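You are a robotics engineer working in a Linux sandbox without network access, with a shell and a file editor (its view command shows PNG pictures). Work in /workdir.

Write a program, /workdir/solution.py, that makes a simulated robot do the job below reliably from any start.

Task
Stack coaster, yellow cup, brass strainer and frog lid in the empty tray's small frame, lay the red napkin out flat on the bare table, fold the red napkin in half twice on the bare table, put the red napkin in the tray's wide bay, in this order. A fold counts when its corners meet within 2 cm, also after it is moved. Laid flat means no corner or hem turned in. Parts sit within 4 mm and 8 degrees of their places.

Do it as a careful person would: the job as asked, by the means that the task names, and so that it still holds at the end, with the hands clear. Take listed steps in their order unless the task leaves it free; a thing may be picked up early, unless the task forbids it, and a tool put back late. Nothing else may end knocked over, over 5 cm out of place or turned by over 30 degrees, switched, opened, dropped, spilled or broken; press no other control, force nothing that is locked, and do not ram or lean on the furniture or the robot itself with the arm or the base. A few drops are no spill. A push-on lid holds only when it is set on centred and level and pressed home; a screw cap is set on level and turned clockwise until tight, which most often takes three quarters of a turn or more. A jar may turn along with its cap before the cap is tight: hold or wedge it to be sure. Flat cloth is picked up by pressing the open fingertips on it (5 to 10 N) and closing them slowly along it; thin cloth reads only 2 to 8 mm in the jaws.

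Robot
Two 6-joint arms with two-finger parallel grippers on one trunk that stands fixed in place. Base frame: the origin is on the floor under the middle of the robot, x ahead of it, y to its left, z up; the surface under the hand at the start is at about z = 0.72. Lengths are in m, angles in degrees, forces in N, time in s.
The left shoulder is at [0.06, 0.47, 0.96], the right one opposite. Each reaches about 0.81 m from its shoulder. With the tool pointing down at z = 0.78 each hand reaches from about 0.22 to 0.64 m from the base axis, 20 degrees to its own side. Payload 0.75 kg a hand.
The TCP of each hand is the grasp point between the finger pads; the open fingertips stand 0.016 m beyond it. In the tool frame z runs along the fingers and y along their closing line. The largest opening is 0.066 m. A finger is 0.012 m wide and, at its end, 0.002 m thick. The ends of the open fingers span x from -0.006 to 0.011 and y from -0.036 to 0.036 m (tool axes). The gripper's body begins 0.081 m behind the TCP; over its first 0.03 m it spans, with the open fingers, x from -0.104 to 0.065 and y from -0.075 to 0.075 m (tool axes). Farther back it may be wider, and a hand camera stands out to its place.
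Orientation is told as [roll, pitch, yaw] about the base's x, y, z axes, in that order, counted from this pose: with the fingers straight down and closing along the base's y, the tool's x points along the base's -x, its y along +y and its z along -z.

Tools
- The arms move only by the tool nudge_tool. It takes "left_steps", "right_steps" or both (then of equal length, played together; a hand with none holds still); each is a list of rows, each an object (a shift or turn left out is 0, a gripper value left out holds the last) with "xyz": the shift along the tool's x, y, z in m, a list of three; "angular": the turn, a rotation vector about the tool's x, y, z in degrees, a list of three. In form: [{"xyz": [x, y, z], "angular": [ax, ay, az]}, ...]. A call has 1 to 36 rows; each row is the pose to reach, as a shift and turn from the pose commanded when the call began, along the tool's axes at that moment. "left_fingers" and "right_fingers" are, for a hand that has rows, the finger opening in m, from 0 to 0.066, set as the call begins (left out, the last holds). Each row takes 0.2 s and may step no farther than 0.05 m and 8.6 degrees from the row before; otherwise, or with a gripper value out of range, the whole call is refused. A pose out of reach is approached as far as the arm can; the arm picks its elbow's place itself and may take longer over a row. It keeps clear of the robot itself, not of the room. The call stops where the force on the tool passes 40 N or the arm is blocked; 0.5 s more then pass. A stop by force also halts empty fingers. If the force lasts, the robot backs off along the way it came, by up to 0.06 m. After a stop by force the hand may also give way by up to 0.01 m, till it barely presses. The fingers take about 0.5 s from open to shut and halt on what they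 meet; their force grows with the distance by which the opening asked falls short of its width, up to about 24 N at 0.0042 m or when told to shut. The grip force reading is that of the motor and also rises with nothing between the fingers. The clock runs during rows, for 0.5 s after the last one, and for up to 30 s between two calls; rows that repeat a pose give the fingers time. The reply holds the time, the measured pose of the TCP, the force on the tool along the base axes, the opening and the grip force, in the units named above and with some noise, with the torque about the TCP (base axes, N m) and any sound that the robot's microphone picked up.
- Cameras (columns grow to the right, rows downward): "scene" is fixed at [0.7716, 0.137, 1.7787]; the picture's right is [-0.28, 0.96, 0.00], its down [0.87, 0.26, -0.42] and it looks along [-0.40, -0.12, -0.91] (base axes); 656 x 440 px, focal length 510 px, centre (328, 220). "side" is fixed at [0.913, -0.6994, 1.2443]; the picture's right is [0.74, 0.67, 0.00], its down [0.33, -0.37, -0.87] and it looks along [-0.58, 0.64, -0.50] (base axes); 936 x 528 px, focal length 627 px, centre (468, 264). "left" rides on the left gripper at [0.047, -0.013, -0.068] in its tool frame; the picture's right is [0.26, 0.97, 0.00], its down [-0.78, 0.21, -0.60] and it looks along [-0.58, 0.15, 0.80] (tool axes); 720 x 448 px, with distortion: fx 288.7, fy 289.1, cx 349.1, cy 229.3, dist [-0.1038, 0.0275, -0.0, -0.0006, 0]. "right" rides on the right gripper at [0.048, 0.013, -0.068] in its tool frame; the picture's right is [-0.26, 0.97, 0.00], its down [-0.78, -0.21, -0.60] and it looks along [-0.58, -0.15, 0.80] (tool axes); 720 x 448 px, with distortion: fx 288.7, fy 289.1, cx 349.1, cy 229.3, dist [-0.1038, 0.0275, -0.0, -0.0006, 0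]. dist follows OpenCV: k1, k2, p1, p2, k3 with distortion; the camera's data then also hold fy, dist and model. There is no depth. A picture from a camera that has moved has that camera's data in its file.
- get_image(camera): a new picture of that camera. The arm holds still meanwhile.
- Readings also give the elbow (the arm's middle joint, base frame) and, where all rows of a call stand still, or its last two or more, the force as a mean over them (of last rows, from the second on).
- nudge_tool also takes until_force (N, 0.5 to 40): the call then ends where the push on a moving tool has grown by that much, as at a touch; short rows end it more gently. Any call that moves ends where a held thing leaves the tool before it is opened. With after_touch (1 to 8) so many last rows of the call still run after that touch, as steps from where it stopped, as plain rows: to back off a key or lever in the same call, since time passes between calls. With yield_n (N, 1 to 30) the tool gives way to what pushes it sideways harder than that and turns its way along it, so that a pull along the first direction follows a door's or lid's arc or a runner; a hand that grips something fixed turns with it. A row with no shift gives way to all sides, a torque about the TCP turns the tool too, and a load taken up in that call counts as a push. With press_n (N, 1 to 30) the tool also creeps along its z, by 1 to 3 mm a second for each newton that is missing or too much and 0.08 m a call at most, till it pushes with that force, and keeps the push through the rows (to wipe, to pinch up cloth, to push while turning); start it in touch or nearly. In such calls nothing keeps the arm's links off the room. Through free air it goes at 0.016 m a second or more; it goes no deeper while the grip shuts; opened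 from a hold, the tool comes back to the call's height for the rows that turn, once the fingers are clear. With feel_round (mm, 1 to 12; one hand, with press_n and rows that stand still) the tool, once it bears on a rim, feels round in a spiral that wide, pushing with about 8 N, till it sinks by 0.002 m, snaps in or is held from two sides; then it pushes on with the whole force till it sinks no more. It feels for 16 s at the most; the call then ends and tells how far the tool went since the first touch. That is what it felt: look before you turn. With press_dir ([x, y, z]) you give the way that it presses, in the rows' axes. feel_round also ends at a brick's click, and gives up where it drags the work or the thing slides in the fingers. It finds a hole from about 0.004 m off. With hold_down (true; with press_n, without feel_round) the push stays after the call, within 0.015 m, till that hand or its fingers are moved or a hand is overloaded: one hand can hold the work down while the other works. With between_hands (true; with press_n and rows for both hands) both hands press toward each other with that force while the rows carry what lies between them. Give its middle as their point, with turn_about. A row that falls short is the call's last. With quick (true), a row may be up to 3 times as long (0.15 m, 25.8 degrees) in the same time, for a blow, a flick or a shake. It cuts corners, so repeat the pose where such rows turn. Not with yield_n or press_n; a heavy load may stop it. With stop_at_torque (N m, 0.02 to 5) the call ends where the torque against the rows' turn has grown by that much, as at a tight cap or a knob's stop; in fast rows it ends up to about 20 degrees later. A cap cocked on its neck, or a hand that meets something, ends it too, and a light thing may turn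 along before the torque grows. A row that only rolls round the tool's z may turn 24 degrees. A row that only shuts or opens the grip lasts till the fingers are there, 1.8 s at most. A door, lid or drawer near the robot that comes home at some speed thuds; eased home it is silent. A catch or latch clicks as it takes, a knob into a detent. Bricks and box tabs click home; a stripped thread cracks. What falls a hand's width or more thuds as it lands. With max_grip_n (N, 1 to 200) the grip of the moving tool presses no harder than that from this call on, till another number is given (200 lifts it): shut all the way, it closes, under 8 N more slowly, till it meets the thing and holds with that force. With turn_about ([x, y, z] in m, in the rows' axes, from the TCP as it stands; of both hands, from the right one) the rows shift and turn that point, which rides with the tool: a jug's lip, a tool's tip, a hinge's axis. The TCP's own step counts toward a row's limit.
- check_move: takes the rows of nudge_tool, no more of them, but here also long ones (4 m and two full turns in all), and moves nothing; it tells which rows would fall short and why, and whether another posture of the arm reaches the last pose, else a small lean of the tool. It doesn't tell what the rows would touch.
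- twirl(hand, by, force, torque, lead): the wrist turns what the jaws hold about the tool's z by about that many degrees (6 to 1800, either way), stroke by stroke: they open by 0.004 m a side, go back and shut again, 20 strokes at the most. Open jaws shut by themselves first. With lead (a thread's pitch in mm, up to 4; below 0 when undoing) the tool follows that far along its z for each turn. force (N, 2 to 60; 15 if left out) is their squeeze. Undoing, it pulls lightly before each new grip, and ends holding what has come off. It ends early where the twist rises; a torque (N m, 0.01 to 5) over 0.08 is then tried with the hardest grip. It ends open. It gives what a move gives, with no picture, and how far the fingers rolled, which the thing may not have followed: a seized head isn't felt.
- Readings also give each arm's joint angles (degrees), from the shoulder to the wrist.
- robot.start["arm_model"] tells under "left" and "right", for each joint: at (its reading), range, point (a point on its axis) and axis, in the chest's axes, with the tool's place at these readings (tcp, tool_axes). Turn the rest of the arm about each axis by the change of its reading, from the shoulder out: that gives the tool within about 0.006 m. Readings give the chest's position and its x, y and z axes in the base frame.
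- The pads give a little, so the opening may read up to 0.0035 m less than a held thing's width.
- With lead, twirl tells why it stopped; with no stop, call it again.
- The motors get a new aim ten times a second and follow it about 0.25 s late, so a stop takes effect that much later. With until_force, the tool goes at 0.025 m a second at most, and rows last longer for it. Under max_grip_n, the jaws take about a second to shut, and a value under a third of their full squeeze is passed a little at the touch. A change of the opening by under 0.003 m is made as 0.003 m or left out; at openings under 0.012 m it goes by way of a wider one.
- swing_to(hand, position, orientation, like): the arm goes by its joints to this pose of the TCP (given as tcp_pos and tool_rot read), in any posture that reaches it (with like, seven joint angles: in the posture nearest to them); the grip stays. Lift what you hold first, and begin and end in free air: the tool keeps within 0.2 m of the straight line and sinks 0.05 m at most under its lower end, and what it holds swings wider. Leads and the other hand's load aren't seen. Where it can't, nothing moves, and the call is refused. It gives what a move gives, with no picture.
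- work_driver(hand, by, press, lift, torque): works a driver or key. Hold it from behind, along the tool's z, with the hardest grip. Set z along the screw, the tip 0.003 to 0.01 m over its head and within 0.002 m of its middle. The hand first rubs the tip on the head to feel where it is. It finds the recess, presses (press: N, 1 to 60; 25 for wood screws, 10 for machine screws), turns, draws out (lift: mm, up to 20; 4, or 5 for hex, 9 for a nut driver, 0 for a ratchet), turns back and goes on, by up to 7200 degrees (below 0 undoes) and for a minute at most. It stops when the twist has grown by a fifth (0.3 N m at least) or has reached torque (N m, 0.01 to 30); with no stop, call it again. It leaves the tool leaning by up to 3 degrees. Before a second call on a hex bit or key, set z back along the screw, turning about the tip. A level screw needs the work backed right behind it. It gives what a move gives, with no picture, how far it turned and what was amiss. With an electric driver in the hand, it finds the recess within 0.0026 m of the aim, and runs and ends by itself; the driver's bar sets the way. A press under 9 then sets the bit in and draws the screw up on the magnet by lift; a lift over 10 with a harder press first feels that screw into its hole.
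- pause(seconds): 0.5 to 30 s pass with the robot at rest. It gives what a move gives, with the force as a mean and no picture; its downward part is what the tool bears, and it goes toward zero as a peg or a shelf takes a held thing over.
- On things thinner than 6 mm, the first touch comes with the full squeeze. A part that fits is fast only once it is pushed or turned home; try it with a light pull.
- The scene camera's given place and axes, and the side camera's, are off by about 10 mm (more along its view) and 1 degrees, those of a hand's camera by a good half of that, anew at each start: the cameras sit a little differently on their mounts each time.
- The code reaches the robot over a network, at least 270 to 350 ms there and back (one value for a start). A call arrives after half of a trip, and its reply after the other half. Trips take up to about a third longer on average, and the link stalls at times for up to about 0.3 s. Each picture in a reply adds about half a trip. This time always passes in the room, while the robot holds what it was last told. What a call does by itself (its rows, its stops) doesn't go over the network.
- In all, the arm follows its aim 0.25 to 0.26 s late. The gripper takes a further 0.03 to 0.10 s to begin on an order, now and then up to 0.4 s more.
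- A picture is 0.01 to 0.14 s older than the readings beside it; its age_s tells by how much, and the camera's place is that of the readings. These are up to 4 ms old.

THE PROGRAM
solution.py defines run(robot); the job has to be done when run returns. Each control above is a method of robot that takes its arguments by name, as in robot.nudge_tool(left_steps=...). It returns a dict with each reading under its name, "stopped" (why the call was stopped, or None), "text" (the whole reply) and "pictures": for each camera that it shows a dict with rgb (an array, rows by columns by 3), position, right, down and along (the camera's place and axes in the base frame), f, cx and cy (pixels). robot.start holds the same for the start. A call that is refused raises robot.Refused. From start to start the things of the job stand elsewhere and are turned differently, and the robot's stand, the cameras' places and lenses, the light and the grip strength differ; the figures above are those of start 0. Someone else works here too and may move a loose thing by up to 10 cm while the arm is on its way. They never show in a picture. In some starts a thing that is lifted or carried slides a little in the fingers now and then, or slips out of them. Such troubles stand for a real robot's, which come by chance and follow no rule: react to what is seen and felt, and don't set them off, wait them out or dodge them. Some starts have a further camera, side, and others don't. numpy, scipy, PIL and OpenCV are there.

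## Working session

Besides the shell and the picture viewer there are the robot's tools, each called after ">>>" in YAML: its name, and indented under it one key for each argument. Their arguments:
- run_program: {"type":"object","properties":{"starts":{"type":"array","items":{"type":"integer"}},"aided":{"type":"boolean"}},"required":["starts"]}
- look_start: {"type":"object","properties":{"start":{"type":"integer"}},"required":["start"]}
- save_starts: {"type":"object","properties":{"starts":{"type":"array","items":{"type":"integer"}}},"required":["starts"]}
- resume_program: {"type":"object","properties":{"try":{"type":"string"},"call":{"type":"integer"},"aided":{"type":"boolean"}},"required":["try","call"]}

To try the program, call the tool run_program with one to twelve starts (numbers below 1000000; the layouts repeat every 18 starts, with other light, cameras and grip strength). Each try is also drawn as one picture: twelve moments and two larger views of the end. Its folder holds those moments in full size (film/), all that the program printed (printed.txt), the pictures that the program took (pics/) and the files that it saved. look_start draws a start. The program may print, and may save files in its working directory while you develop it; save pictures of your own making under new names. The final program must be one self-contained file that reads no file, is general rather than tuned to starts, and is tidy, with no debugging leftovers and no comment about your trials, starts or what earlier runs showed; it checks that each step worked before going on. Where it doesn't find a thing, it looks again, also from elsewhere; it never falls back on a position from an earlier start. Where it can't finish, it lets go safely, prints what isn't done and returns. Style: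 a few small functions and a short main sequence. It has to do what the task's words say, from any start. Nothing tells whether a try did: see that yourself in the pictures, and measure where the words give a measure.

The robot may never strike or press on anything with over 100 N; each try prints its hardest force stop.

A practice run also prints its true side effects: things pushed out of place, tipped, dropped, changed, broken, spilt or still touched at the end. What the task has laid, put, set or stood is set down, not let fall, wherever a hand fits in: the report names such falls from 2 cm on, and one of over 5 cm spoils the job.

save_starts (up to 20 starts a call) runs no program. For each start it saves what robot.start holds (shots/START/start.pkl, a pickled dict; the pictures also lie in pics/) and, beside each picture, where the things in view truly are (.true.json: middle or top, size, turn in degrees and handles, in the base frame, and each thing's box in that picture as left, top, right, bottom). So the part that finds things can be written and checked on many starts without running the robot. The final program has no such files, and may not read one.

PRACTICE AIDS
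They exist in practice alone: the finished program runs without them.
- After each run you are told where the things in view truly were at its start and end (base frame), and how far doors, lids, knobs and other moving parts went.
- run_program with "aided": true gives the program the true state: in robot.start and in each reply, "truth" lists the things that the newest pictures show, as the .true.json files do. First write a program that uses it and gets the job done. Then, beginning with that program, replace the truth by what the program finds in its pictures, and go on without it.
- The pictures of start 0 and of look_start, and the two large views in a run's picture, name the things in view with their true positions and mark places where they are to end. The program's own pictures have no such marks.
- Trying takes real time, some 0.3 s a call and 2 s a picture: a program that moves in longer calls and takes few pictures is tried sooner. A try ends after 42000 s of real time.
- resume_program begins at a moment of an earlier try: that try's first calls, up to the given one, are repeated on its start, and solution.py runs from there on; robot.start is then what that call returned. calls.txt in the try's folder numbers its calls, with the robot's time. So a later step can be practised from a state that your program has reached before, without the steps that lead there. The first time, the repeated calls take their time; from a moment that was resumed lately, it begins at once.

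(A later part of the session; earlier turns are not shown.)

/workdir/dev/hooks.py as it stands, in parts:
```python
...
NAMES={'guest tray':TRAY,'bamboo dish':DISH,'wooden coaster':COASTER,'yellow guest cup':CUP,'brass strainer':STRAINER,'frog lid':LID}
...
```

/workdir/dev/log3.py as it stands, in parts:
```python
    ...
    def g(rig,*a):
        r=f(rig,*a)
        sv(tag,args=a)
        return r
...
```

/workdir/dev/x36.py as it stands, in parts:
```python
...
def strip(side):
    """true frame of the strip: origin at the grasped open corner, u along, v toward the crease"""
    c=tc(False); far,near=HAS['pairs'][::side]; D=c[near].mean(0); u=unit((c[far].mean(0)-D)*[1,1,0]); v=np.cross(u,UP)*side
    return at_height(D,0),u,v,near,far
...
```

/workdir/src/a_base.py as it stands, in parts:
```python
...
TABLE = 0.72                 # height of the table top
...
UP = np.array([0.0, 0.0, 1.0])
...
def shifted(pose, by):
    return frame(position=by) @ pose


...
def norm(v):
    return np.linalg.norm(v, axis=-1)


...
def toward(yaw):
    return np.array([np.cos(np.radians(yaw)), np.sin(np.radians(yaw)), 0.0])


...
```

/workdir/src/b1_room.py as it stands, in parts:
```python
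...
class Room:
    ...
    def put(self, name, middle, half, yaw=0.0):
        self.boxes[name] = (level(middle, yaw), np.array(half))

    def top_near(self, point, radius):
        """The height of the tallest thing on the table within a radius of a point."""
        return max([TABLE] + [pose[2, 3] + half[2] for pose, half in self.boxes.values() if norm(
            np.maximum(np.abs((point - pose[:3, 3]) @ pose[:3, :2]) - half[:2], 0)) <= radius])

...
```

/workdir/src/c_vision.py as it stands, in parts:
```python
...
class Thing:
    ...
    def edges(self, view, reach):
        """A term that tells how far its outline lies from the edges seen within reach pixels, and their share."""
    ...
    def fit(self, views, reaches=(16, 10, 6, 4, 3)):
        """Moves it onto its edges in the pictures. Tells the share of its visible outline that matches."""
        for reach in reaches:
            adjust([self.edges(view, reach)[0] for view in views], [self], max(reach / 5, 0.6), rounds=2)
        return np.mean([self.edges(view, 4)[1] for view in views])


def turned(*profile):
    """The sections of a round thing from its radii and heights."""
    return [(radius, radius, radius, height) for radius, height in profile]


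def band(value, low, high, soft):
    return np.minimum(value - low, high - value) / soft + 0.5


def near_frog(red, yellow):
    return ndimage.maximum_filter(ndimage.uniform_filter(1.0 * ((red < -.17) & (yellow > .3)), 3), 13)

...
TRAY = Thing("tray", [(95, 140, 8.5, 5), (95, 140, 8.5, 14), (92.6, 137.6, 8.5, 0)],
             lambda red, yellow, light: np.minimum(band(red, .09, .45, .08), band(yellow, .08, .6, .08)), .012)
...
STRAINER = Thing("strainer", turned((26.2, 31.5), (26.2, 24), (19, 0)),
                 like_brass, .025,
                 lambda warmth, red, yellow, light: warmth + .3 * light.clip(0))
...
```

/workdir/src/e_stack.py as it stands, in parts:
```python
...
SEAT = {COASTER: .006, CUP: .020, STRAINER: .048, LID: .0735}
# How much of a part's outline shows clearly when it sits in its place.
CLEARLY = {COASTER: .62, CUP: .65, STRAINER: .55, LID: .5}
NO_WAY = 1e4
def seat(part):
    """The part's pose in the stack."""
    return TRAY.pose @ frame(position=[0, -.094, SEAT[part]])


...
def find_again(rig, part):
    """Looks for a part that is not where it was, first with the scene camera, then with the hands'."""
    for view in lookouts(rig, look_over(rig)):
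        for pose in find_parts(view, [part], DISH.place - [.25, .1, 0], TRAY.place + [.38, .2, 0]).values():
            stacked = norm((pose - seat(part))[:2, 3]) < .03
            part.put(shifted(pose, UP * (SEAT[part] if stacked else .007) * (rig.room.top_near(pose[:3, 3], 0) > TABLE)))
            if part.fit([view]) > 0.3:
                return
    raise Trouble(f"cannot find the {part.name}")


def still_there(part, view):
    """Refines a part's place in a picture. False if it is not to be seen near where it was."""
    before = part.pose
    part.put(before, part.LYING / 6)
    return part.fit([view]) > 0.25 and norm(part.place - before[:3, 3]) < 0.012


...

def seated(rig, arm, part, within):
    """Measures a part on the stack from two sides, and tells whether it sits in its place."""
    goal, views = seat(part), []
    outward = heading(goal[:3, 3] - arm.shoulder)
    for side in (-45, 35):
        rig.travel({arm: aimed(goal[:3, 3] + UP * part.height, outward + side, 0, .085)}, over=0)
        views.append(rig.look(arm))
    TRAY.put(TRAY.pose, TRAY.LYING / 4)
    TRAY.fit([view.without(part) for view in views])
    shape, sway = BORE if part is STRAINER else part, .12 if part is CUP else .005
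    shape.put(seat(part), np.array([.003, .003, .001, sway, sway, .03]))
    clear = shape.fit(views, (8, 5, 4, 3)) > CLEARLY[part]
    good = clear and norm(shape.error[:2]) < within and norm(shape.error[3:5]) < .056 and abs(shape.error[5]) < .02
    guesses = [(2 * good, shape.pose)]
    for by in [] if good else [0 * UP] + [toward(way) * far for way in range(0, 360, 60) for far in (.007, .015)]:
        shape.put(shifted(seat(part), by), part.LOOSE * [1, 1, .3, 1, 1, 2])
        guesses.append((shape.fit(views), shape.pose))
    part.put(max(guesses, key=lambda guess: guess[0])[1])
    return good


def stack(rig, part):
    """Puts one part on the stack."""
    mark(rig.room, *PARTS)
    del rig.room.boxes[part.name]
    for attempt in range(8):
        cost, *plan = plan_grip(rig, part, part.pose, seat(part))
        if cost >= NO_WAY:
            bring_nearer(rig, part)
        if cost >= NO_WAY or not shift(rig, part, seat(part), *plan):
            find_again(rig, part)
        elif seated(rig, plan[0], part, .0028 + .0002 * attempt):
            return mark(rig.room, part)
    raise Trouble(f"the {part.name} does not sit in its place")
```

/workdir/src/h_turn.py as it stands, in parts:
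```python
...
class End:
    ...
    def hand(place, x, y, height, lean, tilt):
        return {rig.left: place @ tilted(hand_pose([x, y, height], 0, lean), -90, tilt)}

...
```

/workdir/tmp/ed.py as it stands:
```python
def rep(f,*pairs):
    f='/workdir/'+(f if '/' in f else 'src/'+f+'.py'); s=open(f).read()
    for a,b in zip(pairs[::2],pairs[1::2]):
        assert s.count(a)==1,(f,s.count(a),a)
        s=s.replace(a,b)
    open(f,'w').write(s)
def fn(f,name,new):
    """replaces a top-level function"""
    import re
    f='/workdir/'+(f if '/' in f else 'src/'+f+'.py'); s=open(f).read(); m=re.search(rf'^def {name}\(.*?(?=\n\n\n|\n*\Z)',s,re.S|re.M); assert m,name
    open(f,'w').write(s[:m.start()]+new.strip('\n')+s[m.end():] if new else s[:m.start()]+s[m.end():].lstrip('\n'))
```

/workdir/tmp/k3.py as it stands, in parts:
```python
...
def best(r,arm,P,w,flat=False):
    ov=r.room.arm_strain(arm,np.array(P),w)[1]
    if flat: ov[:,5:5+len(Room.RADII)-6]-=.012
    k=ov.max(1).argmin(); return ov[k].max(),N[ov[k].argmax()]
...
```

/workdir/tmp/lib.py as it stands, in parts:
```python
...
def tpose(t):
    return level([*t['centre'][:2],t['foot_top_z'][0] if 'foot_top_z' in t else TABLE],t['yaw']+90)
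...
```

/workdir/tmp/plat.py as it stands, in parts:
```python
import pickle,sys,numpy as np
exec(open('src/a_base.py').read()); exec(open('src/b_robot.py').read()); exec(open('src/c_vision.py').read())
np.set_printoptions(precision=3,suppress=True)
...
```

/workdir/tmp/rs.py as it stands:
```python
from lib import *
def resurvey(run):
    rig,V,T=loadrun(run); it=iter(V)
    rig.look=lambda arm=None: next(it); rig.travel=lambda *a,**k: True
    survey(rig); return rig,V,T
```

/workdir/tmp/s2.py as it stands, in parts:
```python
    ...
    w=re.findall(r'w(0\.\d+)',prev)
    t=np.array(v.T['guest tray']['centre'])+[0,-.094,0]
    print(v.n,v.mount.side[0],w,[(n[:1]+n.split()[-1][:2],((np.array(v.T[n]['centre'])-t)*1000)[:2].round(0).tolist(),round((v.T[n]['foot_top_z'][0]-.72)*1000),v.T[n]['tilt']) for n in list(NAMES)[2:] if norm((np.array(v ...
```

View /workdir/tmp/v.png

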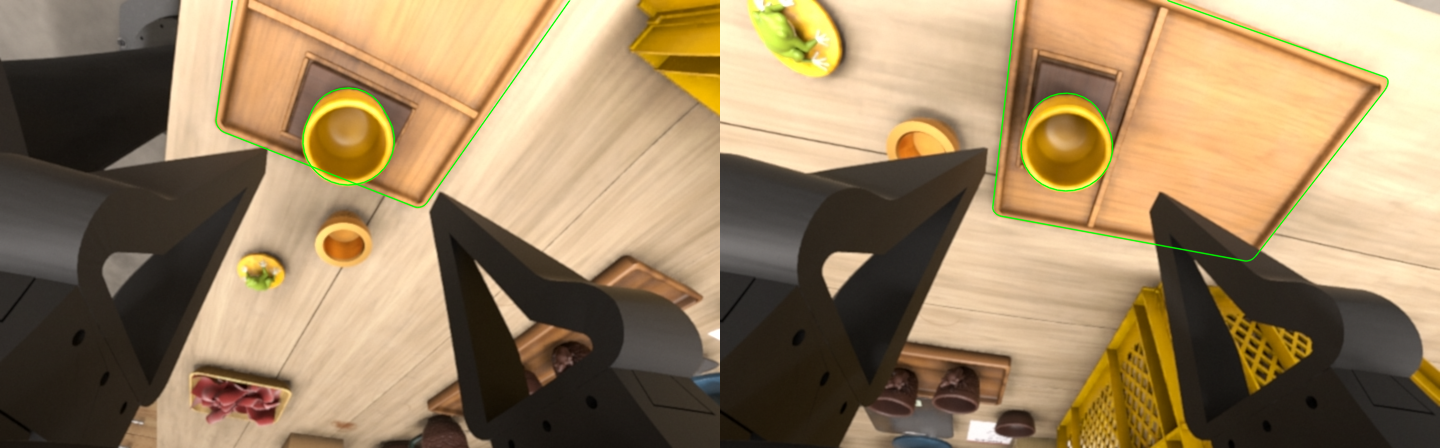

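```bash
cd /workdir; cat > tmp/s4.py <<'EOF'
import glob,re
tot=0
for d in sorted(glob.glob('runs/*/dev.txt')):
    L=[l for l in open(d) if l.startswith('#') and ' t=' in l]
    if not L or float(re.search(r't=([\d.]+)',L[0])[1])>15: continue
    if not any("'max_grip_n': 22" in l for l in L): continue
    tot+=1; g=None; pw=0
    for l in L:
        w=re.findall(r' w(0\.\d+)',l); p=re.search(r'[lr]:\[([^\]]*)\]\[([^\]]*)\]',l)
        if not w or not p: continue
        w=float(w[0]); t=float(re.search(r't=([\d.]+)',l)[1]); pos=eval(p[1])
        if "'max_grip_n': 22" in l and .046<w<.059: g=(t,pos,w,p[2])
        if 'left the tool' in l and .046<pw<.059 and g: print(d[5:-8],l.split()[0],'w',g[2],pw,'->',w,'z0',round(g[1][2]-.736,3),'dt',round(t-g[0],1),'lift',round(pos[2]-g[1][2],3),'dxy',round(((pos[0]-g[1][0])**2+(pos[1]-g[1][1])**2)**.5,3),g[3],[x[12:50].strip() for x in open(d) if x.startswith('RES Trouble')])
        pw=w
print(tot)
EOF
python3 tmp/s4.py | tail -42
```

```text
073_start12 #60 w 0.0536 0.0536 -> 0.013 z0 0.012 dt 2.6 lift 0.023 dxy 0.003 0.3, -3.4, -1.1 []
074_start9 #167 w 0.0515 0.0515 -> 0.0 z0 0.029 dt 4.8 lift 0.024 dxy 0.106 1.8, -36.4, 14.1 []
112_start12 #72 w 0.0531 0.0531 -> 0.0227 z0 0.012 dt 2.4 lift 0.023 dxy 0.001 0.1, -3.5, -8.2 ['the napkin does not lie flat']
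112_start8 #105 w 0.0531 0.0531 -> 0.0 z0 0.036 dt 4.7 lift 0.043 dxy 0.065 -2.9, -30.2, -34.1 ['the napkin does not lie flat']
112_start9 #158 w 0.0515 0.052 -> 0.0067 z0 0.028 dt 3.1 lift 0.02 dxy 0.002 2.1, -40.7, 13.5 ['the folded napkin is not where it was']
123_start23 #143 w 0.0508 0.0508 -> 0.0 z0 0.004 dt 4.6 lift 0.101 dxy 0.027 -1.9, -5.3, -58.1 ['no clear way for the arms']
123_start24 #94 w 0.0504 0.0504 -> 0.0004 z0 0.023 dt 2.8 lift 0.024 dxy 0.001 0.6, -6.9, -51.7 ['the napkin does not lie flat']
131_start48 #153 w 0.0507 0.0507 -> 0.0 z0 0.003 dt 4.0 lift 0.05 dxy 0.072 -0.1, -8.0, -30.0 ['the napkin does not lie flat']
131_start52 #41 w 0.0532 0.0541 -> 0.0133 z0 0.002 dt 2.7 lift 0.019 dxy 0.003 2.6, -5.4, -13.3 []
160_start56 #125 w 0.0502 0.051 -> 0.0 z0 0.004 dt 3.6 lift 0.027 dxy 0.001 1.5, 0.7, -38.9 ['the napkin does not lie flat']
167_start69 #43 w 0.0531 0.054 -> 0.0 z0 0.006 dt 3.3 lift 0.025 dxy 0.002 0.1, -9.7, -89.1 ['the corners do not meet']
203_start84 #147 w 0.0508 0.0508 -> 0.0111 z0 0.004 dt 5.3 lift 0.105 dxy 0.096 -0.3, -8.5, -29.5 ['the napkin does not lie flat']
203_start84 #164 w 0.0504 0.0504 -> 0.0155 z0 0.008 dt 4.0 lift 0.092 dxy 0.028 0.0, -3.4, -26.8 ['the napkin does not lie flat']
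203_start85 #59 w 0.0532 0.0532 -> 0.0056 z0 0.036 dt 4.5 lift 0.057 dxy 0.064 3.1, -21.4, -29.0 ['the cup does not sit in its place']
203_start89 #104 w 0.0503 0.0503 -> 0.0112 z0 0.004 dt 2.3 lift 0.025 dxy 0.001 0.8, -3.4, -53.3 ['no clear way for the arms']
204_start99 #77 w 0.053 0.053 -> 0.0242 z0 0.012 dt 3.6 lift 0.031 dxy 0.007 2.0, -2.6, 0.0 ['the napkin does not lie flat']
204_start99 #208 w 0.0514 0.0514 -> 0.0002 z0 0.029 dt 3.0 lift 0.02 dxy 0.005 -2.8, -39.7, 73.0 ['the napkin does not lie flat']
213_start126 #40 w 0.053 0.053 -> 0.0 z0 0.009 dt 5.6 lift 0.096 dxy 0.002 0.4, 12.8, -112.6 ['the napkin does not lie flat']
213_start130 #36 w 0.0531 0.0531 -> 0.0 z0 0.008 dt 5.9 lift 0.039 dxy 0.132 -3.7, -4.6, 33.3 ['the napkin does not lie flat']
213_start131 #37 w 0.0532 0.0532 -> 0.0062 z0 0.005 dt 7.1 lift 0.038 dxy 0.103 -0.8, 3.1, -80.3 ['the napkin does not lie flat']
213_start131 #50 w 0.0532 0.0532 -> 0.0 z0 0.016 dt 4.5 lift 0.027 dxy 0.031 -1.8, -5.9, -31.3 ['the napkin does not lie flat']
213_start133 #108 w 0.051 0.051 -> 0.0 z0 0.006 dt 3.0 lift 0.026 dxy 0.003 -1.0, -3.0, -56.3 ['the napkin does not lie flat']
213_start138 #107 w 0.0536 0.0542 -> 0.0 z0 0.054 dt 5.5 lift 0.028 dxy 0.002 0.0, -3.5, -17.6 []
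214_start136 #68 w 0.0533 0.0533 -> 0.004 z0 0.033 dt 5.3 lift 0.055 dxy 0.138 -6.8, -22.3, -31.8 ['the cup does not sit in its place']
214_start136 #102 w 0.0589 0.0589 -> 0.0097 z0 0.043 dt 2.5 lift 0.028 dxy 0.001 -5.5, -2.6, -33.4 ['the cup does not sit in its place']
214_start144 #36 w 0.055 0.055 -> 0.0143 z0 0.004 dt 5.1 lift 0.102 dxy 0.002 0.1, 12.7, -112.1 ['the napkin does not lie flat']
214_start148 #125 w 0.0504 0.0504 -> 0.0032 z0 0.002 dt 4.9 lift 0.039 dxy 0.135 -2.5, -6.9, -53.0 ['the napkin does not lie flat']
217_start186 #176 w 0.0509 0.0509 -> 0.0026 z0 0.003 dt 5.6 lift 0.051 dxy 0.128 0.3, -6.8, -64.1 []
218_start215 #87 w 0.0504 0.0499 -> 0.0 z0 0.024 dt 4.5 lift 0.023 dxy 0.097 1.3, -3.6, -45.2 []
219_start221 #117 w 0.0502 0.0502 -> 0.0012 z0 0.004 dt 5.5 lift 0.106 dxy 0.068 -1.7, -4.4, -48.3 ['cannot find the lid']
219_start233 #142 w 0.0504 0.0504 -> 0.0153 z0 0.021 dt 4.2 lift 0.021 dxy 0.083 1.5, -2.8, -44.7 ['the strainer does not sit in its place']
221_start234 #319 w 0.0498 0.0498 -> 0.0202 z0 0.024 dt 2.3 lift 0.022 dxy 0.002 -2.0, -4.7, -39.8 ['the strainer does not sit in its place']
221_start234 #331 w 0.0498 0.0505 -> 0.0008 z0 0.023 dt 4.9 lift 0.088 dxy 0.037 -2.3, -4.3, -40.0 ['the strainer does not sit in its place']
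221_start245 #59 w 0.0534 0.0534 -> 0.0067 z0 0.029 dt 4.6 lift 0.024 dxy 0.079 3.2, -23.1, -34.5 []
221_start245 #96 w 0.0512 0.0512 -> 0.0 z0 0.024 dt 4.2 lift 0.053 dxy 0.027 0.6, -3.0, -41.6 []
221_start250 #113 w 0.051 0.051 -> 0.0 z0 0.023 dt 4.7 lift 0.069 dxy 0.104 3.0, -9.7, -46.4 ['the strainer does not sit in its place']
193
```

```bash
cd /workdir/tmp; cat > e1.py <<'EOF'
from ed import *
rep('c_vision','''        return np.mean([self.edges(view, 4)[1] for view in views])
''','''        return np.mean([self.edges(view, 4)[1] for view in views])

    def seek(self, views, pose, spread):
        """Fits it from places round a pose, until one matches well or else keeping the best."""
        fits = []
        for by in [0 * UP] + [toward(way) * far for far in (.007, .015) for way in range(0, 360, 60)]:
            self.put(shifted(pose, by), spread)
            fits.append((self.fit(views), self.pose))
            if fits[-1][0] > .75:
                break
        share, pose = max(fits, key=lambda fit: fit[0])
        self.put(pose, spread)
        return share
''')
rep('e_stack','''            part.put(shifted(pose, UP * (SEAT[part] if stacked else .007) * (rig.room.top_near(pose[:3, 3], 0) > TABLE)))
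            if part.fit([view]) > 0.3:
''','''            rise = (SEAT[part] if stacked else .007) * (rig.room.top_near(pose[:3, 3], 0) > TABLE)
            if part.seek([view], shifted(pose, UP * rise), part.LYING / 6) > 0.3:
''','''    part.put(before, part.LYING / 6)
    return part.fit([view]) > 0.25 and norm(part.place - before[:3, 3]) < 0.012
''','''    return part.seek([view], before, part.LYING / 6) > 0.25 + 12 * norm(part.place - before[:3, 3])
''','''def seated(rig, arm, part, within):''','''def seated(rig, arm, part, attempt):''',
'''> CLEARLY[part]
    good = clear and norm(shape.error[:2]) < within and norm(shape.error[3:5]) < .056 and abs(shape.error[5]) < .02
    guesses = [(2 * good, shape.pose)]
    for by in [] if good else [0 * UP] + [toward(way) * far for way in range(0, 360, 60) for far in (.007, .015)]:
        shape.put(shifted(seat(part), by), part.LOOSE * [1, 1, .3, 1, 1, 2])
        guesses.append((shape.fit(views), shape.pose))
    part.put(max(guesses, key=lambda guess: guess[0])[1])
    return good
''','''> CLEARLY[part] - .05 * min(attempt, 3)
    centred = norm(shape.error[:2]) < .0028 + .0002 * attempt
    good = clear and centred and norm(shape.error[3:5]) < .056 and abs(shape.error[5]) < .02
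    if not good:
        shape.seek(views, seat(part), part.LOOSE * [1, 1, .3, 1, 1, 2])
    part.put(shape.pose)
    return good
''','''seated(rig, plan[0], part, .0028 + .0002 * attempt)''','''seated(rig, plan[0], part, attempt)''','CUP: .65, STRAINER: .55','CUP: .6, STRAINER: .55')
EOF
python3 e1.py; cd ..; cat > tmp/s5.py <<'EOF'
from rs import *
import re
# still_there on every open-handed look of the stack phase, started from the truth plus an offset
rng=np.random.default_rng(0)
for r in sys.argv[1:]:
    run='runs/'+r.replace('_','_start'); rig,V,T=resurvey(run); out=[]
    for v in V:
        if v.n<28 or v.mount is rig.stand or v.width<.06: continue
        for n,p in list(NAMES.items())[2:]:
            t=v.T[n]; c=tpose(t)
            if t['tilt']<5 and c[2,3]<TABLE+.003 and norm((v.hand[:3,3]+v.hand[:3,2]*(v.hand[2,3]-TABLE)-c[:3,3])[:2])<.035 and v.hand[2,3]<TABLE+.15 and len(out)<10:
                g=(TRAY.place-np.array(V[0].T['guest tray']['centre']))*[1,1,0]; res=[]
                for off in (0,.012,.05):
                    p.put(shifted(c,g+toward(rng.uniform(0,360))*off)); ok=still_there(p,v); res.append((int(ok),round(p.edges(v,4)[1],2),int(1000*norm(p.place-c[:3,3]-g))))
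                out.append(f'{v.n} {p.name[:3]} {res}')
    print(r); print('\n'.join(out))
EOF
python3 tmp/s5.py 221_236 221_234 219_233 2>&1 | sed 's/np.float64//g'
```

```text
221_236
28 coa [(1, (0.77), 1), (1, (0.79), 1), (0, (0.15), 30)]
38 coa [(1, (0.88), 0), (1, (0.9), 0), (0, (0.42), 33)]
40 coa [(1, (0.88), 0), (1, (0.85), 0), (0, (0.3), 57)]
64 cup [(1, (0.75), 2), (1, (0.71), 1), (0, (0.21), 64)]
87 str [(1, (1.0), 2), (1, (1.0), 2), (0, (0.15), 38)]
91 str [(1, (1.0), 2), (1, (1.0), 2), (0, (0.06), 53)]
95 str [(1, (1.0), 2), (1, (1.0), 2), (0, (0.09), 35)]
99 str [(1, (1.0), 2), (1, (1.0), 2), (0, (0.09), 42)]
103 str [(1, (1.0), 2), (1, (1.0), 2), (0, (0.1), 37)]
107 str [(1, (1.0), 2), (1, (1.0), 2), (0, (0.11), 39)]
221_234
28 coa [(1, (1.0), 1), (1, (1.0), 1), (0, (0.38), 42)]
30 coa [(1, (1.0), 1), (1, (1.0), 1), (0, (0.0), 49)]
65 cup [(1, (0.79), 1), (1, (0.79), 1), (0, (0.15), 49)]
67 cup [(1, (1.0), 0), (1, (0.94), 0), (0, (0.12), 42)]
312 str [(1, (0.94), 0), (1, (0.94), 0), (0, (0.23), 51)]
314 str [(1, (0.54), 0), (1, (0.52), 0), (0, (0.12), 41)]
323 str [(1, (0.88), 1), (1, (0.88), 1), (0, (0.15), 46)]
325 str [(1, (0.52), 1), (1, (0.52), 0), (0, (0.13), 36)]
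219_233
28 coa [(1, (0.96), 0), (1, (0.96), 0), (0, (0.06), 34)]
30 coa [(1, (0.94), 0), (1, (0.94), 0), (0, (0.29), 44)]
51 cup [(1, (1.0), 3), (1, (1.0), 3), (0, (0.12), 35)]
53 cup [(1, (0.92), 2), (1, (0.92), 2), (0, (0.16), 44)]
134 str [(1, (1.0), 5), (1, (1.0), 5), (0, (0.15), 51)]
136 str [(1, (0.92), 5), (1, (0.98), 5), (0, (0.08), 35)]
```

```bash
cd /workdir; cat src/f_cloth.py src/h_fold.py src/h_turn.py src/i_main.py
```

```text
# ---------------------------------------------------------------- seeing and gripping the napkin

SIDE = 0.268                 # length of a hem as it lies
HOLD = 0.121                 # half the distance between two hands that hold a hem by its corners
SWEEP = 0.057                # finger opening with which a corner is swept up
CREEP = 0.0035               # how far pressed fingertips slide away from the shoulder

Corner = namedtuple("Corner", "tip inward angle")


class Outline:
    """The napkin's outline in a square area of a picture, taken to lie at a height over the table."""

    def __init__(self, view, middle, half, height=0.003):
        cell = max(0.0007, half / 280)
        points = grid(middle[:2] - half, middle[:2] + half, cell, height)
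        tints, seen = view.from_above(points)
        red = ndimage.binary_opening(seen & (tints[..., 0] - tints[..., 1] > (.2 if isinstance(view.mount, Arm) else .4)))
        hidden = cv2.morphologyEx(red.astype(np.uint8), cv2.MORPH_CLOSE, np.ones((61, 61))) * ~seen
        rims = cv2.findContours(red | hidden, cv2.RETR_EXTERNAL, cv2.CHAIN_APPROX_NONE)[0]
        rim = max(rims, key=cv2.contourArea, default=np.zeros((1, 1, 2), np.int32))
        column, row = rim[:, 0].T
        run = np.r_[0, np.cumsum(norm(np.diff(points[row, column], axis=0)))]
        even = np.searchsorted(run, np.arange(0, run[-1] + 1e-6, 0.001)).clip(0, len(run) - 1)
        self.rim = points[row, column][even]
        self.real = ndimage.binary_erosion(seen, iterations=4)[row, column][even]
        self.area = cv2.contourArea(rim) * cell ** 2
        self.middle = points[cv2.fillPoly(np.zeros(red.shape, np.uint8), [rim], 1) > 0].mean(0)

    def tips(self, span=22, widest=125):
        """Its corners anticlockwise, as judged over span mm of the rim."""
        back, ahead = (unit(np.roll(self.rim, step, 0) - self.rim) for step in (span, -span))
        sharp = np.where(np.cross(ahead, back)[:, 2] > 0, dot(back, ahead), -1) + 1e-9 * np.arange(len(back))
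        peaks = (sharp == ndimage.maximum_filter1d(sharp, 2 * span, mode="wrap")) & (sharp > np.cos(np.radians(widest)))
        found = []
        for index in np.flatnonzero(peaks & ndimage.minimum_filter1d(self.real, span, mode="wrap")):
            near, inward = np.take(self.rim, index + np.arange(-6, 7), 0, mode="wrap"), back[index] + ahead[index]
            found.append(Corner(near[np.argmin(near @ inward)], heading(inward), np.degrees(np.arccos(sharp[index]))))
        return found

    def tip_near(self, point, within, **options):
        """The corner that is nearest to a point, or None."""
        near = [corner for corner in self.tips(**options) if norm((corner.tip - point)[:2]) < within]
        return min(near, key=lambda corner: norm((corner.tip - point)[:2]), default=None)

    def farthest(self, corner, way):
        """The point of the rim near a corner that lies farthest along a way; None if that is out of sight."""
        near = norm((self.rim - corner)[:, :2]) < .045
        index = np.argmax(self.rim @ way + near)
        return self.rim[index] if near[index] and self.real[index] else None

    def squared(self, corner, ways):
        """Where the two outermost edges near a corner would meet, given the ways out across them; None if hidden."""
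        tip = self.farthest(corner, ways.sum(0))
        if tip is None:
            return None
        beyond = (self.rim[self.real & (norm(self.rim - tip) < .03)] - tip) @ ways.T
        return at_height(tip + beyond.max(0) @ ways, 0)

    def fills(self, length, width, slack):
        """Whether it is about a rectangle of this size."""
        size = sorted(cv2.minAreaRect(self.rim[:, :2].astype(np.float32))[1])
        return np.allclose(size, [width, length], atol=slack) and self.area > (.92 - 6 * slack) * size[0] * size[1]

    def corners(self):
        """Its outermost points near left, near right, far right and far left."""
        yaw = wrap(cv2.minAreaRect(self.rim[:, :2].astype(np.float32))[2], 90)
        return np.array([self.rim[np.argmax(self.rim @ toward(yaw + 135 + 90 * k))] for k in range(4)])


def overview(rig, height=0.003):
    """The napkin's outline in the scene picture."""
    return Outline(look_over(rig), np.array([rig.room.edge + .2, TRAY.place[1] - .3]), 0.5, height)


def pinch_pose(tip, inward, bite, yaw, lean):
    """The fingertips on the table either side of a corner, reaching in from its tip as far as the bite."""
    pose = hand_pose([0, 0, 0], yaw, lean)
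    end = apply(pose, np.outer(np.linspace(-.006, .011, 18), [1, 0, 0]))
    low = end[:, 2].min()
    return shifted(pose, at_height(tip + toward(inward) * (bite - max(end[end[:, 2] < low + .003] @ toward(inward))), -low))


def stance(rig, arm, tip, inward):
    """What the hand's easiest pinch of a corner costs, and its pose."""
    bite, best = (P.get('bl', .025), P.get('cl', 35)) if arm is rig.left else (P.get('br', .017), 10)
    options = np.array(list(product(range(-30, 31, 5), range(-20, 51, 5))))
    poses = np.array([pinch_pose(tip, inward, bite, inward + turn_, lean) for turn_, lean in options])
    over = rig.room.arm_strain(arm, poses, SWEEP)[1].max(1)
    brink = poses[:, 0, 3] - np.abs(poses[:, 0, 1]) * SWEEP / 2 < rig.room.edge
    costs = np.abs(options - [0, best]) @ [2, 1] + 3000 * np.maximum(over + .003, 0) + NO_WAY * (brink | (over > .005))
    return costs.min(), poses[costs.argmin()]


def cheapest(rig, arm, options, width):
    """Of these poses, each with a cost, the best one that the arm can take."""
    over = rig.room.arm_strain(arm, np.array([pose for _, pose in options]), width)[1].max(1)
    return options[np.argmin([cost for cost, _ in options] + 1e4 * np.maximum(over + .008, 0))][1]


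def has_cloth(*arms):
    return all(.0006 < arm.width < .012 for arm in arms)


def viewpoint(rig, arm, point, yaw, lean, away):
    """A pose in reach, at about this heading and lean, from which the hand sees a point on the table."""
    return cheapest(rig, arm, [(abs(aside) + more, aimed(at_height(point, 0), yaw + aside, lean + more, away))
                               for aside in range(-40, 41, 10) for more in range(0, 46, 5)], OPEN)


def close_up(rig, arm, tip, inward):
    """Looks at a corner with the hand, and returns where its tip truly is; None if it is not there."""
    yaw = heading(stance(rig, arm, tip, inward)[1][:3, 1]) - 90
    for lean, away in ((-5, .08), (15, .12)):
        rig.travel({arm: viewpoint(rig, arm, tip, yaw, lean, away)}, over=.1, grip=SWEEP)
        if corner := Outline(rig.look(arm), tip, .07).tip_near(tip, .03, widest=140):
            return corner
    return None


def sweep(rig, arm, goal):
    """Sets the open fingertips on the table and shuts them on the cloth between them."""
    aim = {arm: shifted(goal, toward(heading(arm.shoulder - goal[:3, 3])) * CREEP)}
    rig.steer(lifted(aim, .03), give=(0.003, 10, 10, 5), grip=SWEEP, max_grip_n=200)
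    rig.lower(aim, hover=.014, within=.002)
    rig.press(arm, 6, 3)
    arm.floor = np.clip(arm.tip[2] - goal[2, 3] + .001, -.005, .002)
    DBG('pressed', arm, goal)
    for force in (6, 4, 3):
        if arm.width > .012:
            rig.press(arm, force, 2, grip=0)
    return has_cloth(arm)


def pinch_corner(rig, arm, corner):
    """Takes a corner of a single layer by its tip."""
    found = close_up(rig, arm, corner.tip, corner.inward)
    cost, goal = stance(rig, arm, (found or corner).tip, corner.inward)
    return found and cost < NO_WAY and sweep(rig, arm, goal)


def edge_pose(point, yaw, lean):
    """A hand with the lowest part of its fingertips on a point."""
    return hand_pose(point, yaw, lean) @ frame(position=[-.0025 - .0085 * np.clip(lean / 8, -1, 1), 0, 0])


def touch(rig, arm, point, width, force):
    """Presses the fingertips on the cloth."""
    goal = {arm: cheapest(rig, arm, [(lean, edge_pose(at_height(point, .004), heading(point - arm.shoulder), lean))
                                     for lean in range(0, 46, 5)], width)}
    rig.travel(lifted(goal, .03), over=.09, grip=width)
    rig.move(goal, speed=0.04, free=False)
    rig.press(arm, force, 3)


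def tow(rig, point, by, width=.04):
    """Draws the fingertips along the table, and the cloth with them unless it is held."""
    arm = min(rig.arms, key=lambda arm: norm(point + by / 2 - arm.shoulder) + (arm.tip[2] < TABLE + .015))
    touch(rig, arm, point, width, 3)
    rig.steer({arm: shifted(arm.pose, by + unit(by) * .01)}, give=LEVEL, speed=0.05, **arm.pressing(3))
    rig.steer(lifted(now([arm]), .05), give=FREE)


def let_go(rig, arms, width=0.045):
    """Opens and lifts those of the hands that are not wide open."""
    if arms := [arm for arm in arms if arm.width < .063]:
        rig.stay(arms, grip=width)
        rig.steer(lifted(now(arms), .05), give=FREE, speed=0.08)




# ---------------------------------------------------------------- the first fold
# The hands pinch both ends of the napkin's middle line and lift it by them. Then they draw it toward the robot
# and down, so that the two hanging halves come to lie on each other.
P = {}

RIDGE = (0.001, 20, 6, 3)    # how readily hands yield that hold this line
HEMS = ([0, 3], [1, 2])      # near and far corner of the left and the right hem
# Stations of the draw: distance from its end, height, and tilt of the hands.
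DRAW = [(.215, .15, 10), (.21, .128, 10), (.16, .105, 12), (.11, .083, 17), (.055, .055, 25), (0, .02, 35)]


def radial(arm, point, line):
    """The heading along a line that points away from the arm's shoulder."""
    outward = heading(point - arm.shoulder)
    return outward + wrap(line - outward, 180)


def hem_axes(corners, hem):
    """The directions along a hem, and out of the cloth there."""
    near, far = corners[hem]
    along = unit(far - near)
    return along, np.cross(along, UP) * np.sign(np.cross(along, UP) @ (near - corners.mean(0)))


def hem_ends(outlines, corners, hem):
    """Both ends of a hem, each in the outline for its corner; None where hidden."""
    along, out = hem_axes(corners, hem)
    return [outlines[k].farthest(corners[k], way * along + .3 * out) for k, way in zip(hem, (-1, 1))]


def corner_outlines(rig, corners):
    """The napkin's outline at each corner, as the hand on that side sees it from above."""
    outlines, line = {}, heading(corners[0] - corners[1])
    for pair in zip(*HEMS):
        rig.travel({arm: aimed(at_height(corners[k], 0), radial(arm, corners.mean(0), line), 0, .09)
                    for arm, k in zip(rig.arms, pair)}, over=.07, grip=.06)
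        for arm, k in zip(rig.arms, pair):
            outlines[k] = Outline(rig.look(arm), .6 * corners[k] + .4 * corners.mean(0), .14)
    return outlines


def hem_middle(whole, outlines, corners, hem):
    """The point that is to be pinched on a hem; None if the hem is not where it was."""
    (along, out), ends = hem_axes(corners, hem), hem_ends(outlines, corners, hem)
    if any(end is None for end in ends):
        return None
    middle = (np.mean(ends, 0) + ends[1]) / 2 - along * (.069 if hem == HEMS[0] else P.get('aimr', .0665))
    rim = np.vstack([whole.rim] + [outlines[k].rim[outlines[k].real] for k in hem]) - middle
    rim = rim[(np.abs(rim @ along) < .03) & (np.abs(rim @ out) < .035)]
    if len(rim) < 30:
        return None
    return at_height(middle + out * (np.median(rim @ out) - .014), .002)


def line_grips(rig, points, width):
    """Both hands' poses on two points: in reach, clear of each other and leaning inward a little."""
    leans, line = np.arange(-50, 51, 5), heading(points[0] - points[1])
    picks = np.indices((len(leans), len(leans))).reshape(2, -1)
    poses = {arm: np.array([edge_pose(point, radial(arm, np.mean(points, 0), line), lean) for lean in leans])[pick]
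             for arm, point, pick in zip(rig.arms, points, picks)}
    strain = rig.room.strain(poses, dict.fromkeys(poses, width + .008), rig.arms).max(1)
    best = np.argmin(((leans[picks] - 15) ** 2).sum(0) / 1e6 + strain)
    DBG('grips', leans[picks[:, best]], strain[best], points)
    return {arm: poses[arm][best] for arm in poses} if strain[best] < Room.MARGIN else None


def bear_down(rig, shifts, grip=None, force=8):
    """Presses the hands on the table while their fingertips swing along it, about the point where the arm gives."""
    swings = {arm: np.r_[shift[:2], 0, np.cross(shift, UP) / .28] for arm, shift in shifts.items()}
    down = -unit(sum(arm.pose[2, :3] for arm in shifts))
    rig.send({arm: [arm.row(nudged(arm.sent, swing * share)) for share in (.5, 1, 1)] for arm, swing in swings.items()},
             grip, {"press_n": force, "press_dir": down.tolist()})


def land(rig, arm, goal):
    """Presses the open fingertips on the cloth, again and again until they are centred on the goal."""
    aim, inward = goal, unit((arm.shoulder - goal[:3, 3]) * [1, 1, 0])
    for attempt in range(3):
        for height in (.05, .03)[not attempt:]:
            rig.move(lifted({arm: aim}, height))
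        rig.move({arm: aim}, speed=0.04, free=False)
        bear_down(rig, {arm: inward * .0056})
        miss = (arm.tip - goal[:3, 3]) * [1, 1, 0]
        DBG('land', arm, goal)
        if abs(miss @ goal[:3, 1]) < .002 and norm(miss) < .0045:
            break
        aim = shifted(aim, -.55 * miss)


def pinch_line(rig, goals, taut, width):
    """Shuts both hands on the cloth while they draw it taut, so that one straight ridge rises between them."""
    rig.travel(lifted(goals, .04), over=.06, give=RIDGE, grip=width, max_grip_n=200)
    DBG('before', goals, width)
    for arm in sorted(goals, key=lambda arm: goals[arm][0, 3]):
        land(rig, arm, goals[arm])
    DBG('stage', goals, width)
    for grip, share in zip(P.get('grips', (.88, .7, .45)), P.get('pulls', (.7, .3, 0))):
        shifts = {arm: (taut[arm] - goal)[:3, 3] * share + goal[:3, 1] * ((goal[:3, 3] - arm.tip) @ goal[:3, 1]) * .8
                  for arm, goal in goals.items()}
        bear_down(rig, shifts, grip * width)
        DBG('stage', goals, width)
    rig.stay(rig.arms, grip=0)


def pinch_middle(rig):
    """Pinches the napkin's middle line, anew if it slips, and pulls it taut.

    Returns the poses of the hands as if they held it so on the table, or None.
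    """
    for width in (.033, .036, .039, .042):
        outline = overview(rig)
        corners = outline.corners()
        outlines = corner_outlines(rig, corners)
        points = [hem_middle(outline, outlines, corners, hem) for hem in HEMS]
        if any(point is None for point in points) or not (goals := line_grips(rig, points, width)):
            continue
        line = points[0] - points[1]
        pull = unit(line) * np.clip(P.get('taut', .26) - norm(line), .01, .03) / 2
        held = {arm: shifted(goals[arm], pull * side) for arm, side in zip(rig.arms, (1, -1))}
        pinch_line(rig, goals, held, width)
        if has_cloth(*rig.arms):
            rig.steer(lifted(now(rig.arms), .015), lifted(held, .03), give=RIDGE, speed=0.06)
            DBG('trial')
            if has_cloth(*rig.arms):
                return held
            rig.steer(lifted(goals, .002), give=RIDGE, speed=0.05, free=False)
        bear_down(rig, {arm: 0 * UP for arm in rig.arms}, width)
        let_go(rig, rig.arms, width)
    return None


def carried(held, place, yaw, tilt):
    """The hands that hold a line, moved so that it lies at a place across a heading, and tilted toward that."""
    left, right = (pose[:3, 3] for pose in held.values())
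    motion = level(place, yaw) @ np.linalg.inv(level(at_height((left + right) / 2, 0), heading(left - right) - 90))
    return {arm: tilted(motion @ pose, yaw, tilt) for arm, pose in held.items()}


def draw_stations(held, end):
    return [carried(held, end + [ahead, 0, height], 0, tilt) for ahead, height, tilt in DRAW]


def draw_ends(rig):
    """Points where the draw can end, each with a cost: best with a gap to the dish, and in reach of the left hand."""
    x = max(rig.room.edge + .016, .305)
    low, high = lane(rig.room, x, SIDE / 2 + .012)
    ends = [at_height([x + ahead, aside], 0)
            for aside in np.linspace(max(low, -.1), max(min(high, .12), low), 13) for ahead in (0, .012, .025)]
    return [(abs(end[1] - max(.045, low + .07)) + abs(end[0] - .33) + 4 * max(norm((end - rig.left.shoulder)[:2]) - .55, 0), end)
            for end in ends]


def easiest_end(rig, held):
    """The end of the draw for which the hands have to turn aside least."""
    def cost(option):
        stations = fill(draw_stations(held, option[1]), 0.04, 12)
        eased, strain = rig.ease(stations, RIDGE)
        twist = max(norm(gap(planned[arm], poses[arm])[1][::2]) for planned, poses in zip(stations, eased) for arm in held)
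        return option[0] + 15 * strain + .2 * twist

    return min(draw_ends(rig), key=cost)[1]


def draw_down(rig, held):
    """Lifts the pinched line, draws the napkin down toward the robot and lets go."""
    line = rig.left.tip - rig.right.tip
    (ahead, height, tilt), yaw, end = DRAW[0], wrap(heading(line) - 90), easiest_end(rig, held)
    first, last = at_height(rig.right.tip + line / 2, height), end + [ahead, 0, height]
    rig.steer(lifted(held, height - .005), give=RIDGE, speed=0.08)
    rig.steer(*[carried(held, first + (last - first) * share ** 2, yaw * (1 - share), tilt * share)
                for share in (.25, .5, .75, 1)], give=RIDGE, speed=0.1)
    DBG('hang')
    rig.steer(*draw_stations(held, end)[1:], give=RIDGE, speed=0.06)
    DBG('down', end)
    rig.stay(rig.arms, grip=.025)
    rig.steer({arm: shifted(arm.pose, [-.012, 0, .03]) for arm in rig.arms}, speed=0.05)
    rig.steer(lifted(now(rig.arms), .05), give=FREE)


def fold_once(rig):
    """Folds the flat napkin in half. True if it then lies as a neat strip."""
    held = pinch_middle(rig)
    if not held:
        return False
    draw_down(rig, held)
    return overview(rig).fills(.283, .143, .018)


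# ---------------------------------------------------------------- the second fold, and stowing
# One hand lifts an end of the folded napkin a little by its crease. The other one passes a finger under the raised
# hem and along it to the open corner. So it takes all layers there by their faces, flat and in line.

# Stations of that finger: shares of its depth and of the hem, height and share of its roll; and height of the crease.
SLIDE = [(-.9, 1, .03, 1, .05), (-.3, 1, .014, 1, .05), (.95, 1, .004, 1, .05), (1, 1, .028, 1, .05), (1, .45, .02, .5, .04), (1, 0, .014, 0, .025)]


class End:
    """The right (side 1) or left end of the folded napkin. Its axes run into the cloth, to the crease and up."""

    def __init__(self, corner, yaw, side, opposite=None):
        self.corner, self.yaw, self.side, self.opposite = at_height(corner, 0), yaw, side, opposite
        self.axes = np.array([toward(yaw), toward(yaw + 90 * side), UP])

    def at(self, *offset):
        return self.corner + np.array(offset) @ self.axes

    def sight(self, view):
        """Puts the open corner where a picture shows it. False if it does not."""
        corner = Outline(view, self.corner, .08, .006).squared(self.corner, -self.axes[:2])
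        DBG('sight', self, corner)
        self.corner = self.corner if corner is None else corner
        return corner is not None

    def crease_hand(self, tip, share):
        """The hand that holds the crease, after a share of the turn."""
        return tilted(hand_pose(tip, self.yaw + 190 + 135 * share), self.yaw - 125, 32)

    def corner_hand(self, tip, tilt, lean, roll=0):
        """The hand that holds the open corner, tilted into the cloth, leaning and rolled away from the crease."""
        return tilted(hand_pose(tip, self.yaw - (90 + roll) * self.side, lean), self.yaw, tilt)


def standing(pose, width, point):
    """The tilted hand, opened to a width, with the middle of its lower fingertip just over a point."""
    edge = apply(pose, [[x, -np.sign(pose[2, 1]) * (width / 2 + .002), 0] for x in (-.006, .011)])
    return shifted(pose, point - np.r_[edge.mean(0)[:2], edge[:, 2].min()])


def pinch_crease(rig, arm, end, guess, along):
    """Pins the layers near the crease's end with one fingertip, and rolls the crease up against it with the other."""
    width, tilt = P.get('w', .036), P.get('tilt', 6) if end.side < 0 else 6
    rig.travel({arm: viewpoint(rig, arm, guess, end.yaw + 180, 20, .09)}, grip=width, max_grip_n=200)
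    crease = Outline(rig.look(arm), guess, .07, .006).squared(guess, end.axes[:2] * [[-1], [1]])
    if crease is None:
        return False
    DBG('crease', end, crease)
    goal = cheapest(rig, arm, [(abs(lean - 20), standing(tilted(hand_pose(crease, end.yaw + 180, lean), end.yaw - 90 * end.side, tilt),
                                                         width, crease + [along, .012, .002] @ end.axes))
                               for lean in range(5, 51, 5)], width)
    rig.steer({arm: shifted(goal, UP * .03)})
    rig.lower({arm: goal}, hover=.012, within=.003)
    for grip, shift in ((width, .005), (.026, .005), (.016, .007), (0, 0)):
        bear_down(rig, {arm: -end.axes[1] * shift * P.get('sh', 0) * (end.side < 0)}, grip, P.get('fm', 5))
        DBG('closing', arm)
    DBG('pinched', end, arm)
    return has_cloth(arm)


def take_corner(rig, arm, lifter, end, bite):
    """Raises the pinched crease, slides a finger in under it and on to the open corner, and shuts the hand there."""
    def raised(height):
        return {lifter: shifted(pinch, [0, -height ** 2 / .22, height] @ end.axes)}

    slit = P.get('slit', .006) if end.side > 0 else P.get('slit3', .009)

    def slide(tilt, lean, back, roll):
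        run = (lifter.tip - end.corner) @ end.axes[1] - bite
        return [{arm: standing(end.corner_hand(end.corner, tilt, lean - back * rolled, roll * rolled), OPEN if into < 1 else slit,
                               end.at(into * bite, bite - .005 + run * share, height))} | raised(crease)
                for into, share, height, rolled, crease in SLIDE]

    pinch = tilted(lifter.pose, end.yaw - 90 * end.side, max(30 - np.degrees(abs(lifter.pose[2, 1])), 0))
    rig.steer(raised(.03), raised(.05), speed=0.05)
    if not (end.sight(rig.look(arm)) and has_cloth(lifter)):
        rig.steer(raised(.015), speed=0.05)
        return False
    way = min((slide(*angles) for angles in product((57, 53, 49, 45), (10, -5), (0, 12, 24), (0, 15, 30))),
              key=lambda way: max(rig.strain(way), .002))
    for part, grip in ((way[:2], None), (way[2:3], None), ([{arm: way[3][arm]}], slit), (way[4:], None)):
        rig.steer(*part, give=(.001, 5, 10, 10), speed=0.05, grip=grip)
        DBG('slide', end, arm)
    end.bite, end.span = end.axes @ (arm.tip - end.corner), (pinch[:3, 3] - arm.tip) @ end.axes[1]
    end.ear = bite + .006
    rig.stay([arm], grip=0)
    return has_cloth(arm, lifter)


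def slip_off(rig, arm):
    """Opens the hand a little and draws it back along its fingers."""
    rig.stay([arm], grip=.024)
    rig.steer({arm: arm.pose @ frame(position=-UP * .05)}, give=FREE, speed=0.06)


def take_end(rig, side, along, bite, thickness):
    """Takes an end of the folded napkin in both hands, anew while layers are missing. Returns the end, or None."""
    lifter, taker = rig.arms[::side]
    for least in (thickness, 0, 0):
        corners = overview(rig).corners()
        crease, corner, opposite = corners[[1, 2, 3] if side > 0 else [0, 3, 2]]
        end = End(corner, heading(side * np.array([1, -1, -1, 1]) @ corners), side, opposite)
        DBG('end', end)
        rig.travel({taker: end.corner_hand(end.at(-.03, -.01, .085), 30, 0)}, grip=OPEN, max_grip_n=200)
        taken = pinch_crease(rig, lifter, end, crease, along) and take_corner(rig, taker, lifter, end, bite)
        DBG('taken', end, taken)
        if taken and taker.width > least:
            return end
        for arm in (taker, lifter):
            slip_off(rig, arm)
    return None


def turn_over(rig, end):
    """Draws the strip along by its held end, turns that over like a page and lays it on the other end.

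    How high the end is lifted sets the length of the upper half. If that is short, it drags the lower corner along.
    """
    def hands(angle, radius):
        ray, share = [-np.cos(np.radians(angle)), 0, np.sin(np.radians(angle))] @ far.axes, angle / 180
        tip = far.at(-SIDE / 2, end.bite[1] - P.get('out', .006) * share, .004) + ray * radius
        return {rig.left: far.crease_hand(tip + far.axes[1] * (end.span - .002 - .002 * share) + ray * (end.ear - .008) * share, share),
                rig.right: far.corner_hand(tip, 60 - 50 * share, 10)}

    def swing(*stations):
        rig.steer(*[hands(*station) for station in stations], give=(.002, 15, 20, 15), speed=0.06)
        view, lower, before = rig.look(rig.right), End(far.corner, -90, -1), far.corner
        view.clear[:, :int(view.project(rig.right.tip)[0]) + 10] = 0
        lower.sight(view)
        far.corner = lower.corner
        DBG('far', far)
        return far.corner[1] - before[1]

    x, y, _ = end.opposite
    clear = DISH.place[1] + .085 * np.abs(toward(DISH.yaw)).sum()
    far, lift, reach = End([x, min(max(clear + SIDE / 2 + .01, (x - .42) / 2), y)], 90, 1), SIDE / 2 - end.ear - P.get('lift', .012), SIDE / 2 - end.ear - P.get('reach', .009)
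    first = hands(25, .09)
    ahead = far.axes[0] * max(rig.right.tip[1] - first[rig.right][1, 3] - .04, 0)
    rig.steer({arm: shifted(first[arm], ahead) for arm in rig.arms}, give=(.002, 15, 20, 15), speed=0.06, free=False)
    swing((25, .09), (60, .08))
    for attempt in range(3):
        swing((90, lift), (120, lift - .005))
        dragged = swing((145, reach), (165, reach))
        if dragged < .005:
            break
        swing((130, lift - .015))
        lift += dragged / 2
    rig.steer(hands(P.get('last', 174), reach), give=(.002, 15, 20, 15), speed=0.04, free=False)
    DBG('far', far)
    smooth_off(rig, rig.arms, far.axes[0])


def smooth_off(rig, arms, way):
    """Lets go of corners that stand up between the fingers, and wipes them down along a way."""
    rig.stay(arms, grip=P.get('op', .026))
    DBG('off', arms[-1])
    rig.steer({arm: shifted(arm.pose, way * P.get('wipe', .045) + UP * .004) for arm in arms}, give=(.002, 15, 20, 15), speed=0.04)
    DBG('off', arms[-1])
    rig.steer(lifted(now(arms), .07), give=FREE)


def fold_again(rig):
    """Folds the strip in half."""
    end = take_end(rig, 1, P.get('along2', .025), P.get('bite2', .029), 0)
    if not end:
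        return False
    turn_over(rig, end)
    return overview(rig).fills(.145, .14, .018)


def fold_napkin(rig):
    """Lays the napkin out and folds it twice; begins anew if a fold does not come out."""
    for attempt in range(P.get('tries', 3)):
        lay_out(rig)
        if fold_once(rig) and fold_again(rig):
            return
        let_go(rig, rig.arms)
    raise Trouble("the corners do not meet")


# Stations of the hand that lays the folded napkin down: x, y and height from its middle, lean and tilt.
STAND = [(-.005, -.07, .19, 30, 0), (-.005, -.074, .15, 30, 5), (.012, -.055, .122, 20, 15), (.02, -.012, .095, 13, 28),
         (.024, .018, .058, 12, 38), (.032, .028, .03, 12, 40), (.044, .032, .02, 12, 40)]


def make_room(rig):
    """Draws the folded napkin away from the stack, if a hand would not fit between them."""
    corners = overview(rig).corners()
    by = corners[[0, 3], 1].mean() - TRAY.place[1] + .3
    if by > .015:
        tow(rig, corners[1:3].mean(0) + [0, .035, 0], toward(-90) * by)


def stow(rig):
    """Lifts the folded napkin by its open corner, stands it on its fold in the tray's wide bay and lays it down."""
    def hand(place, x, y, height, lean, tilt):
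        return {rig.left: place @ tilted(hand_pose([x, y, height], 0, lean), -90, tilt)}

    make_room(rig)
    end = take_end(rig, -1, P.get('along3', .04), P.get('bite3', .035), P.get('thick', .00225))
    if not end:
        raise Trouble("cannot pick up the folded napkin")
    slip_off(rig, rig.right)
    park(rig, [rig.right])
    here, bay = level(end.at(.07, .07, 0), end.yaw + 90), TRAY.pose @ frame(position=[0, .044, .006])
    rig.steer(*[hand(here, *station) for station in ((.04, .03, .07, 15, 32), (.01, .02, .13, 25, 15), (-.02, .03, .19, 30, 0))], speed=0.08)
    DBG('carry', 'up')
    rig.travel(hand(bay, 0, -.02, .28, 30, 0), over=.29, give=HELD, speed=0.12)
    for way in (STAND[:2], STAND[2:4], STAND[4:]):
        rig.steer(*[hand(bay, *station) for station in way], give=(.002, 15, 20, 15), speed=0.07)
        DBG('carry', 'lay')
    slip_off(rig, rig.left)
    DBG('off', rig.left)
    if not overview(rig).fills(.145, .14, .03):
        raise Trouble("the napkin has come unfolded")


def DBG(*a):
    pass


# ---------------------------------------------------------------- the job

def withdraw(rig):
    """Sets down whatever the hands still hold, and takes them clear."""
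    for arm in rig.arms:
        if .0006 < arm.width < .059:
            floor = rig.room.top_near(arm.tip, .03) + .003
            rig.move({arm: shifted(arm.pose, UP * min(0, floor - arm.tip[2]))}, speed=0.04, free=False, until_force=10)
            rig.stay([arm], grip=OPEN)
            rig.move(lifted(now([arm]), .06), speed=0.06)
    park(rig)


def run(robot):
    rig = Rig(robot)
    steps = {"find the things": survey,
             **{f"stack the {part.name}": partial(stack, part=part) for part in PARTS},
             "lay out and fold the napkin": fold_napkin,
             "put the napkin in the tray": stow}
    try:
        for name in list(steps):
            steps[name](rig)
            del steps[name]
    except Trouble as trouble:
        print(f"Not done: {'; '.join(steps)}. Reason: {trouble}.")
        with suppress(Trouble):
            withdraw(rig)
```

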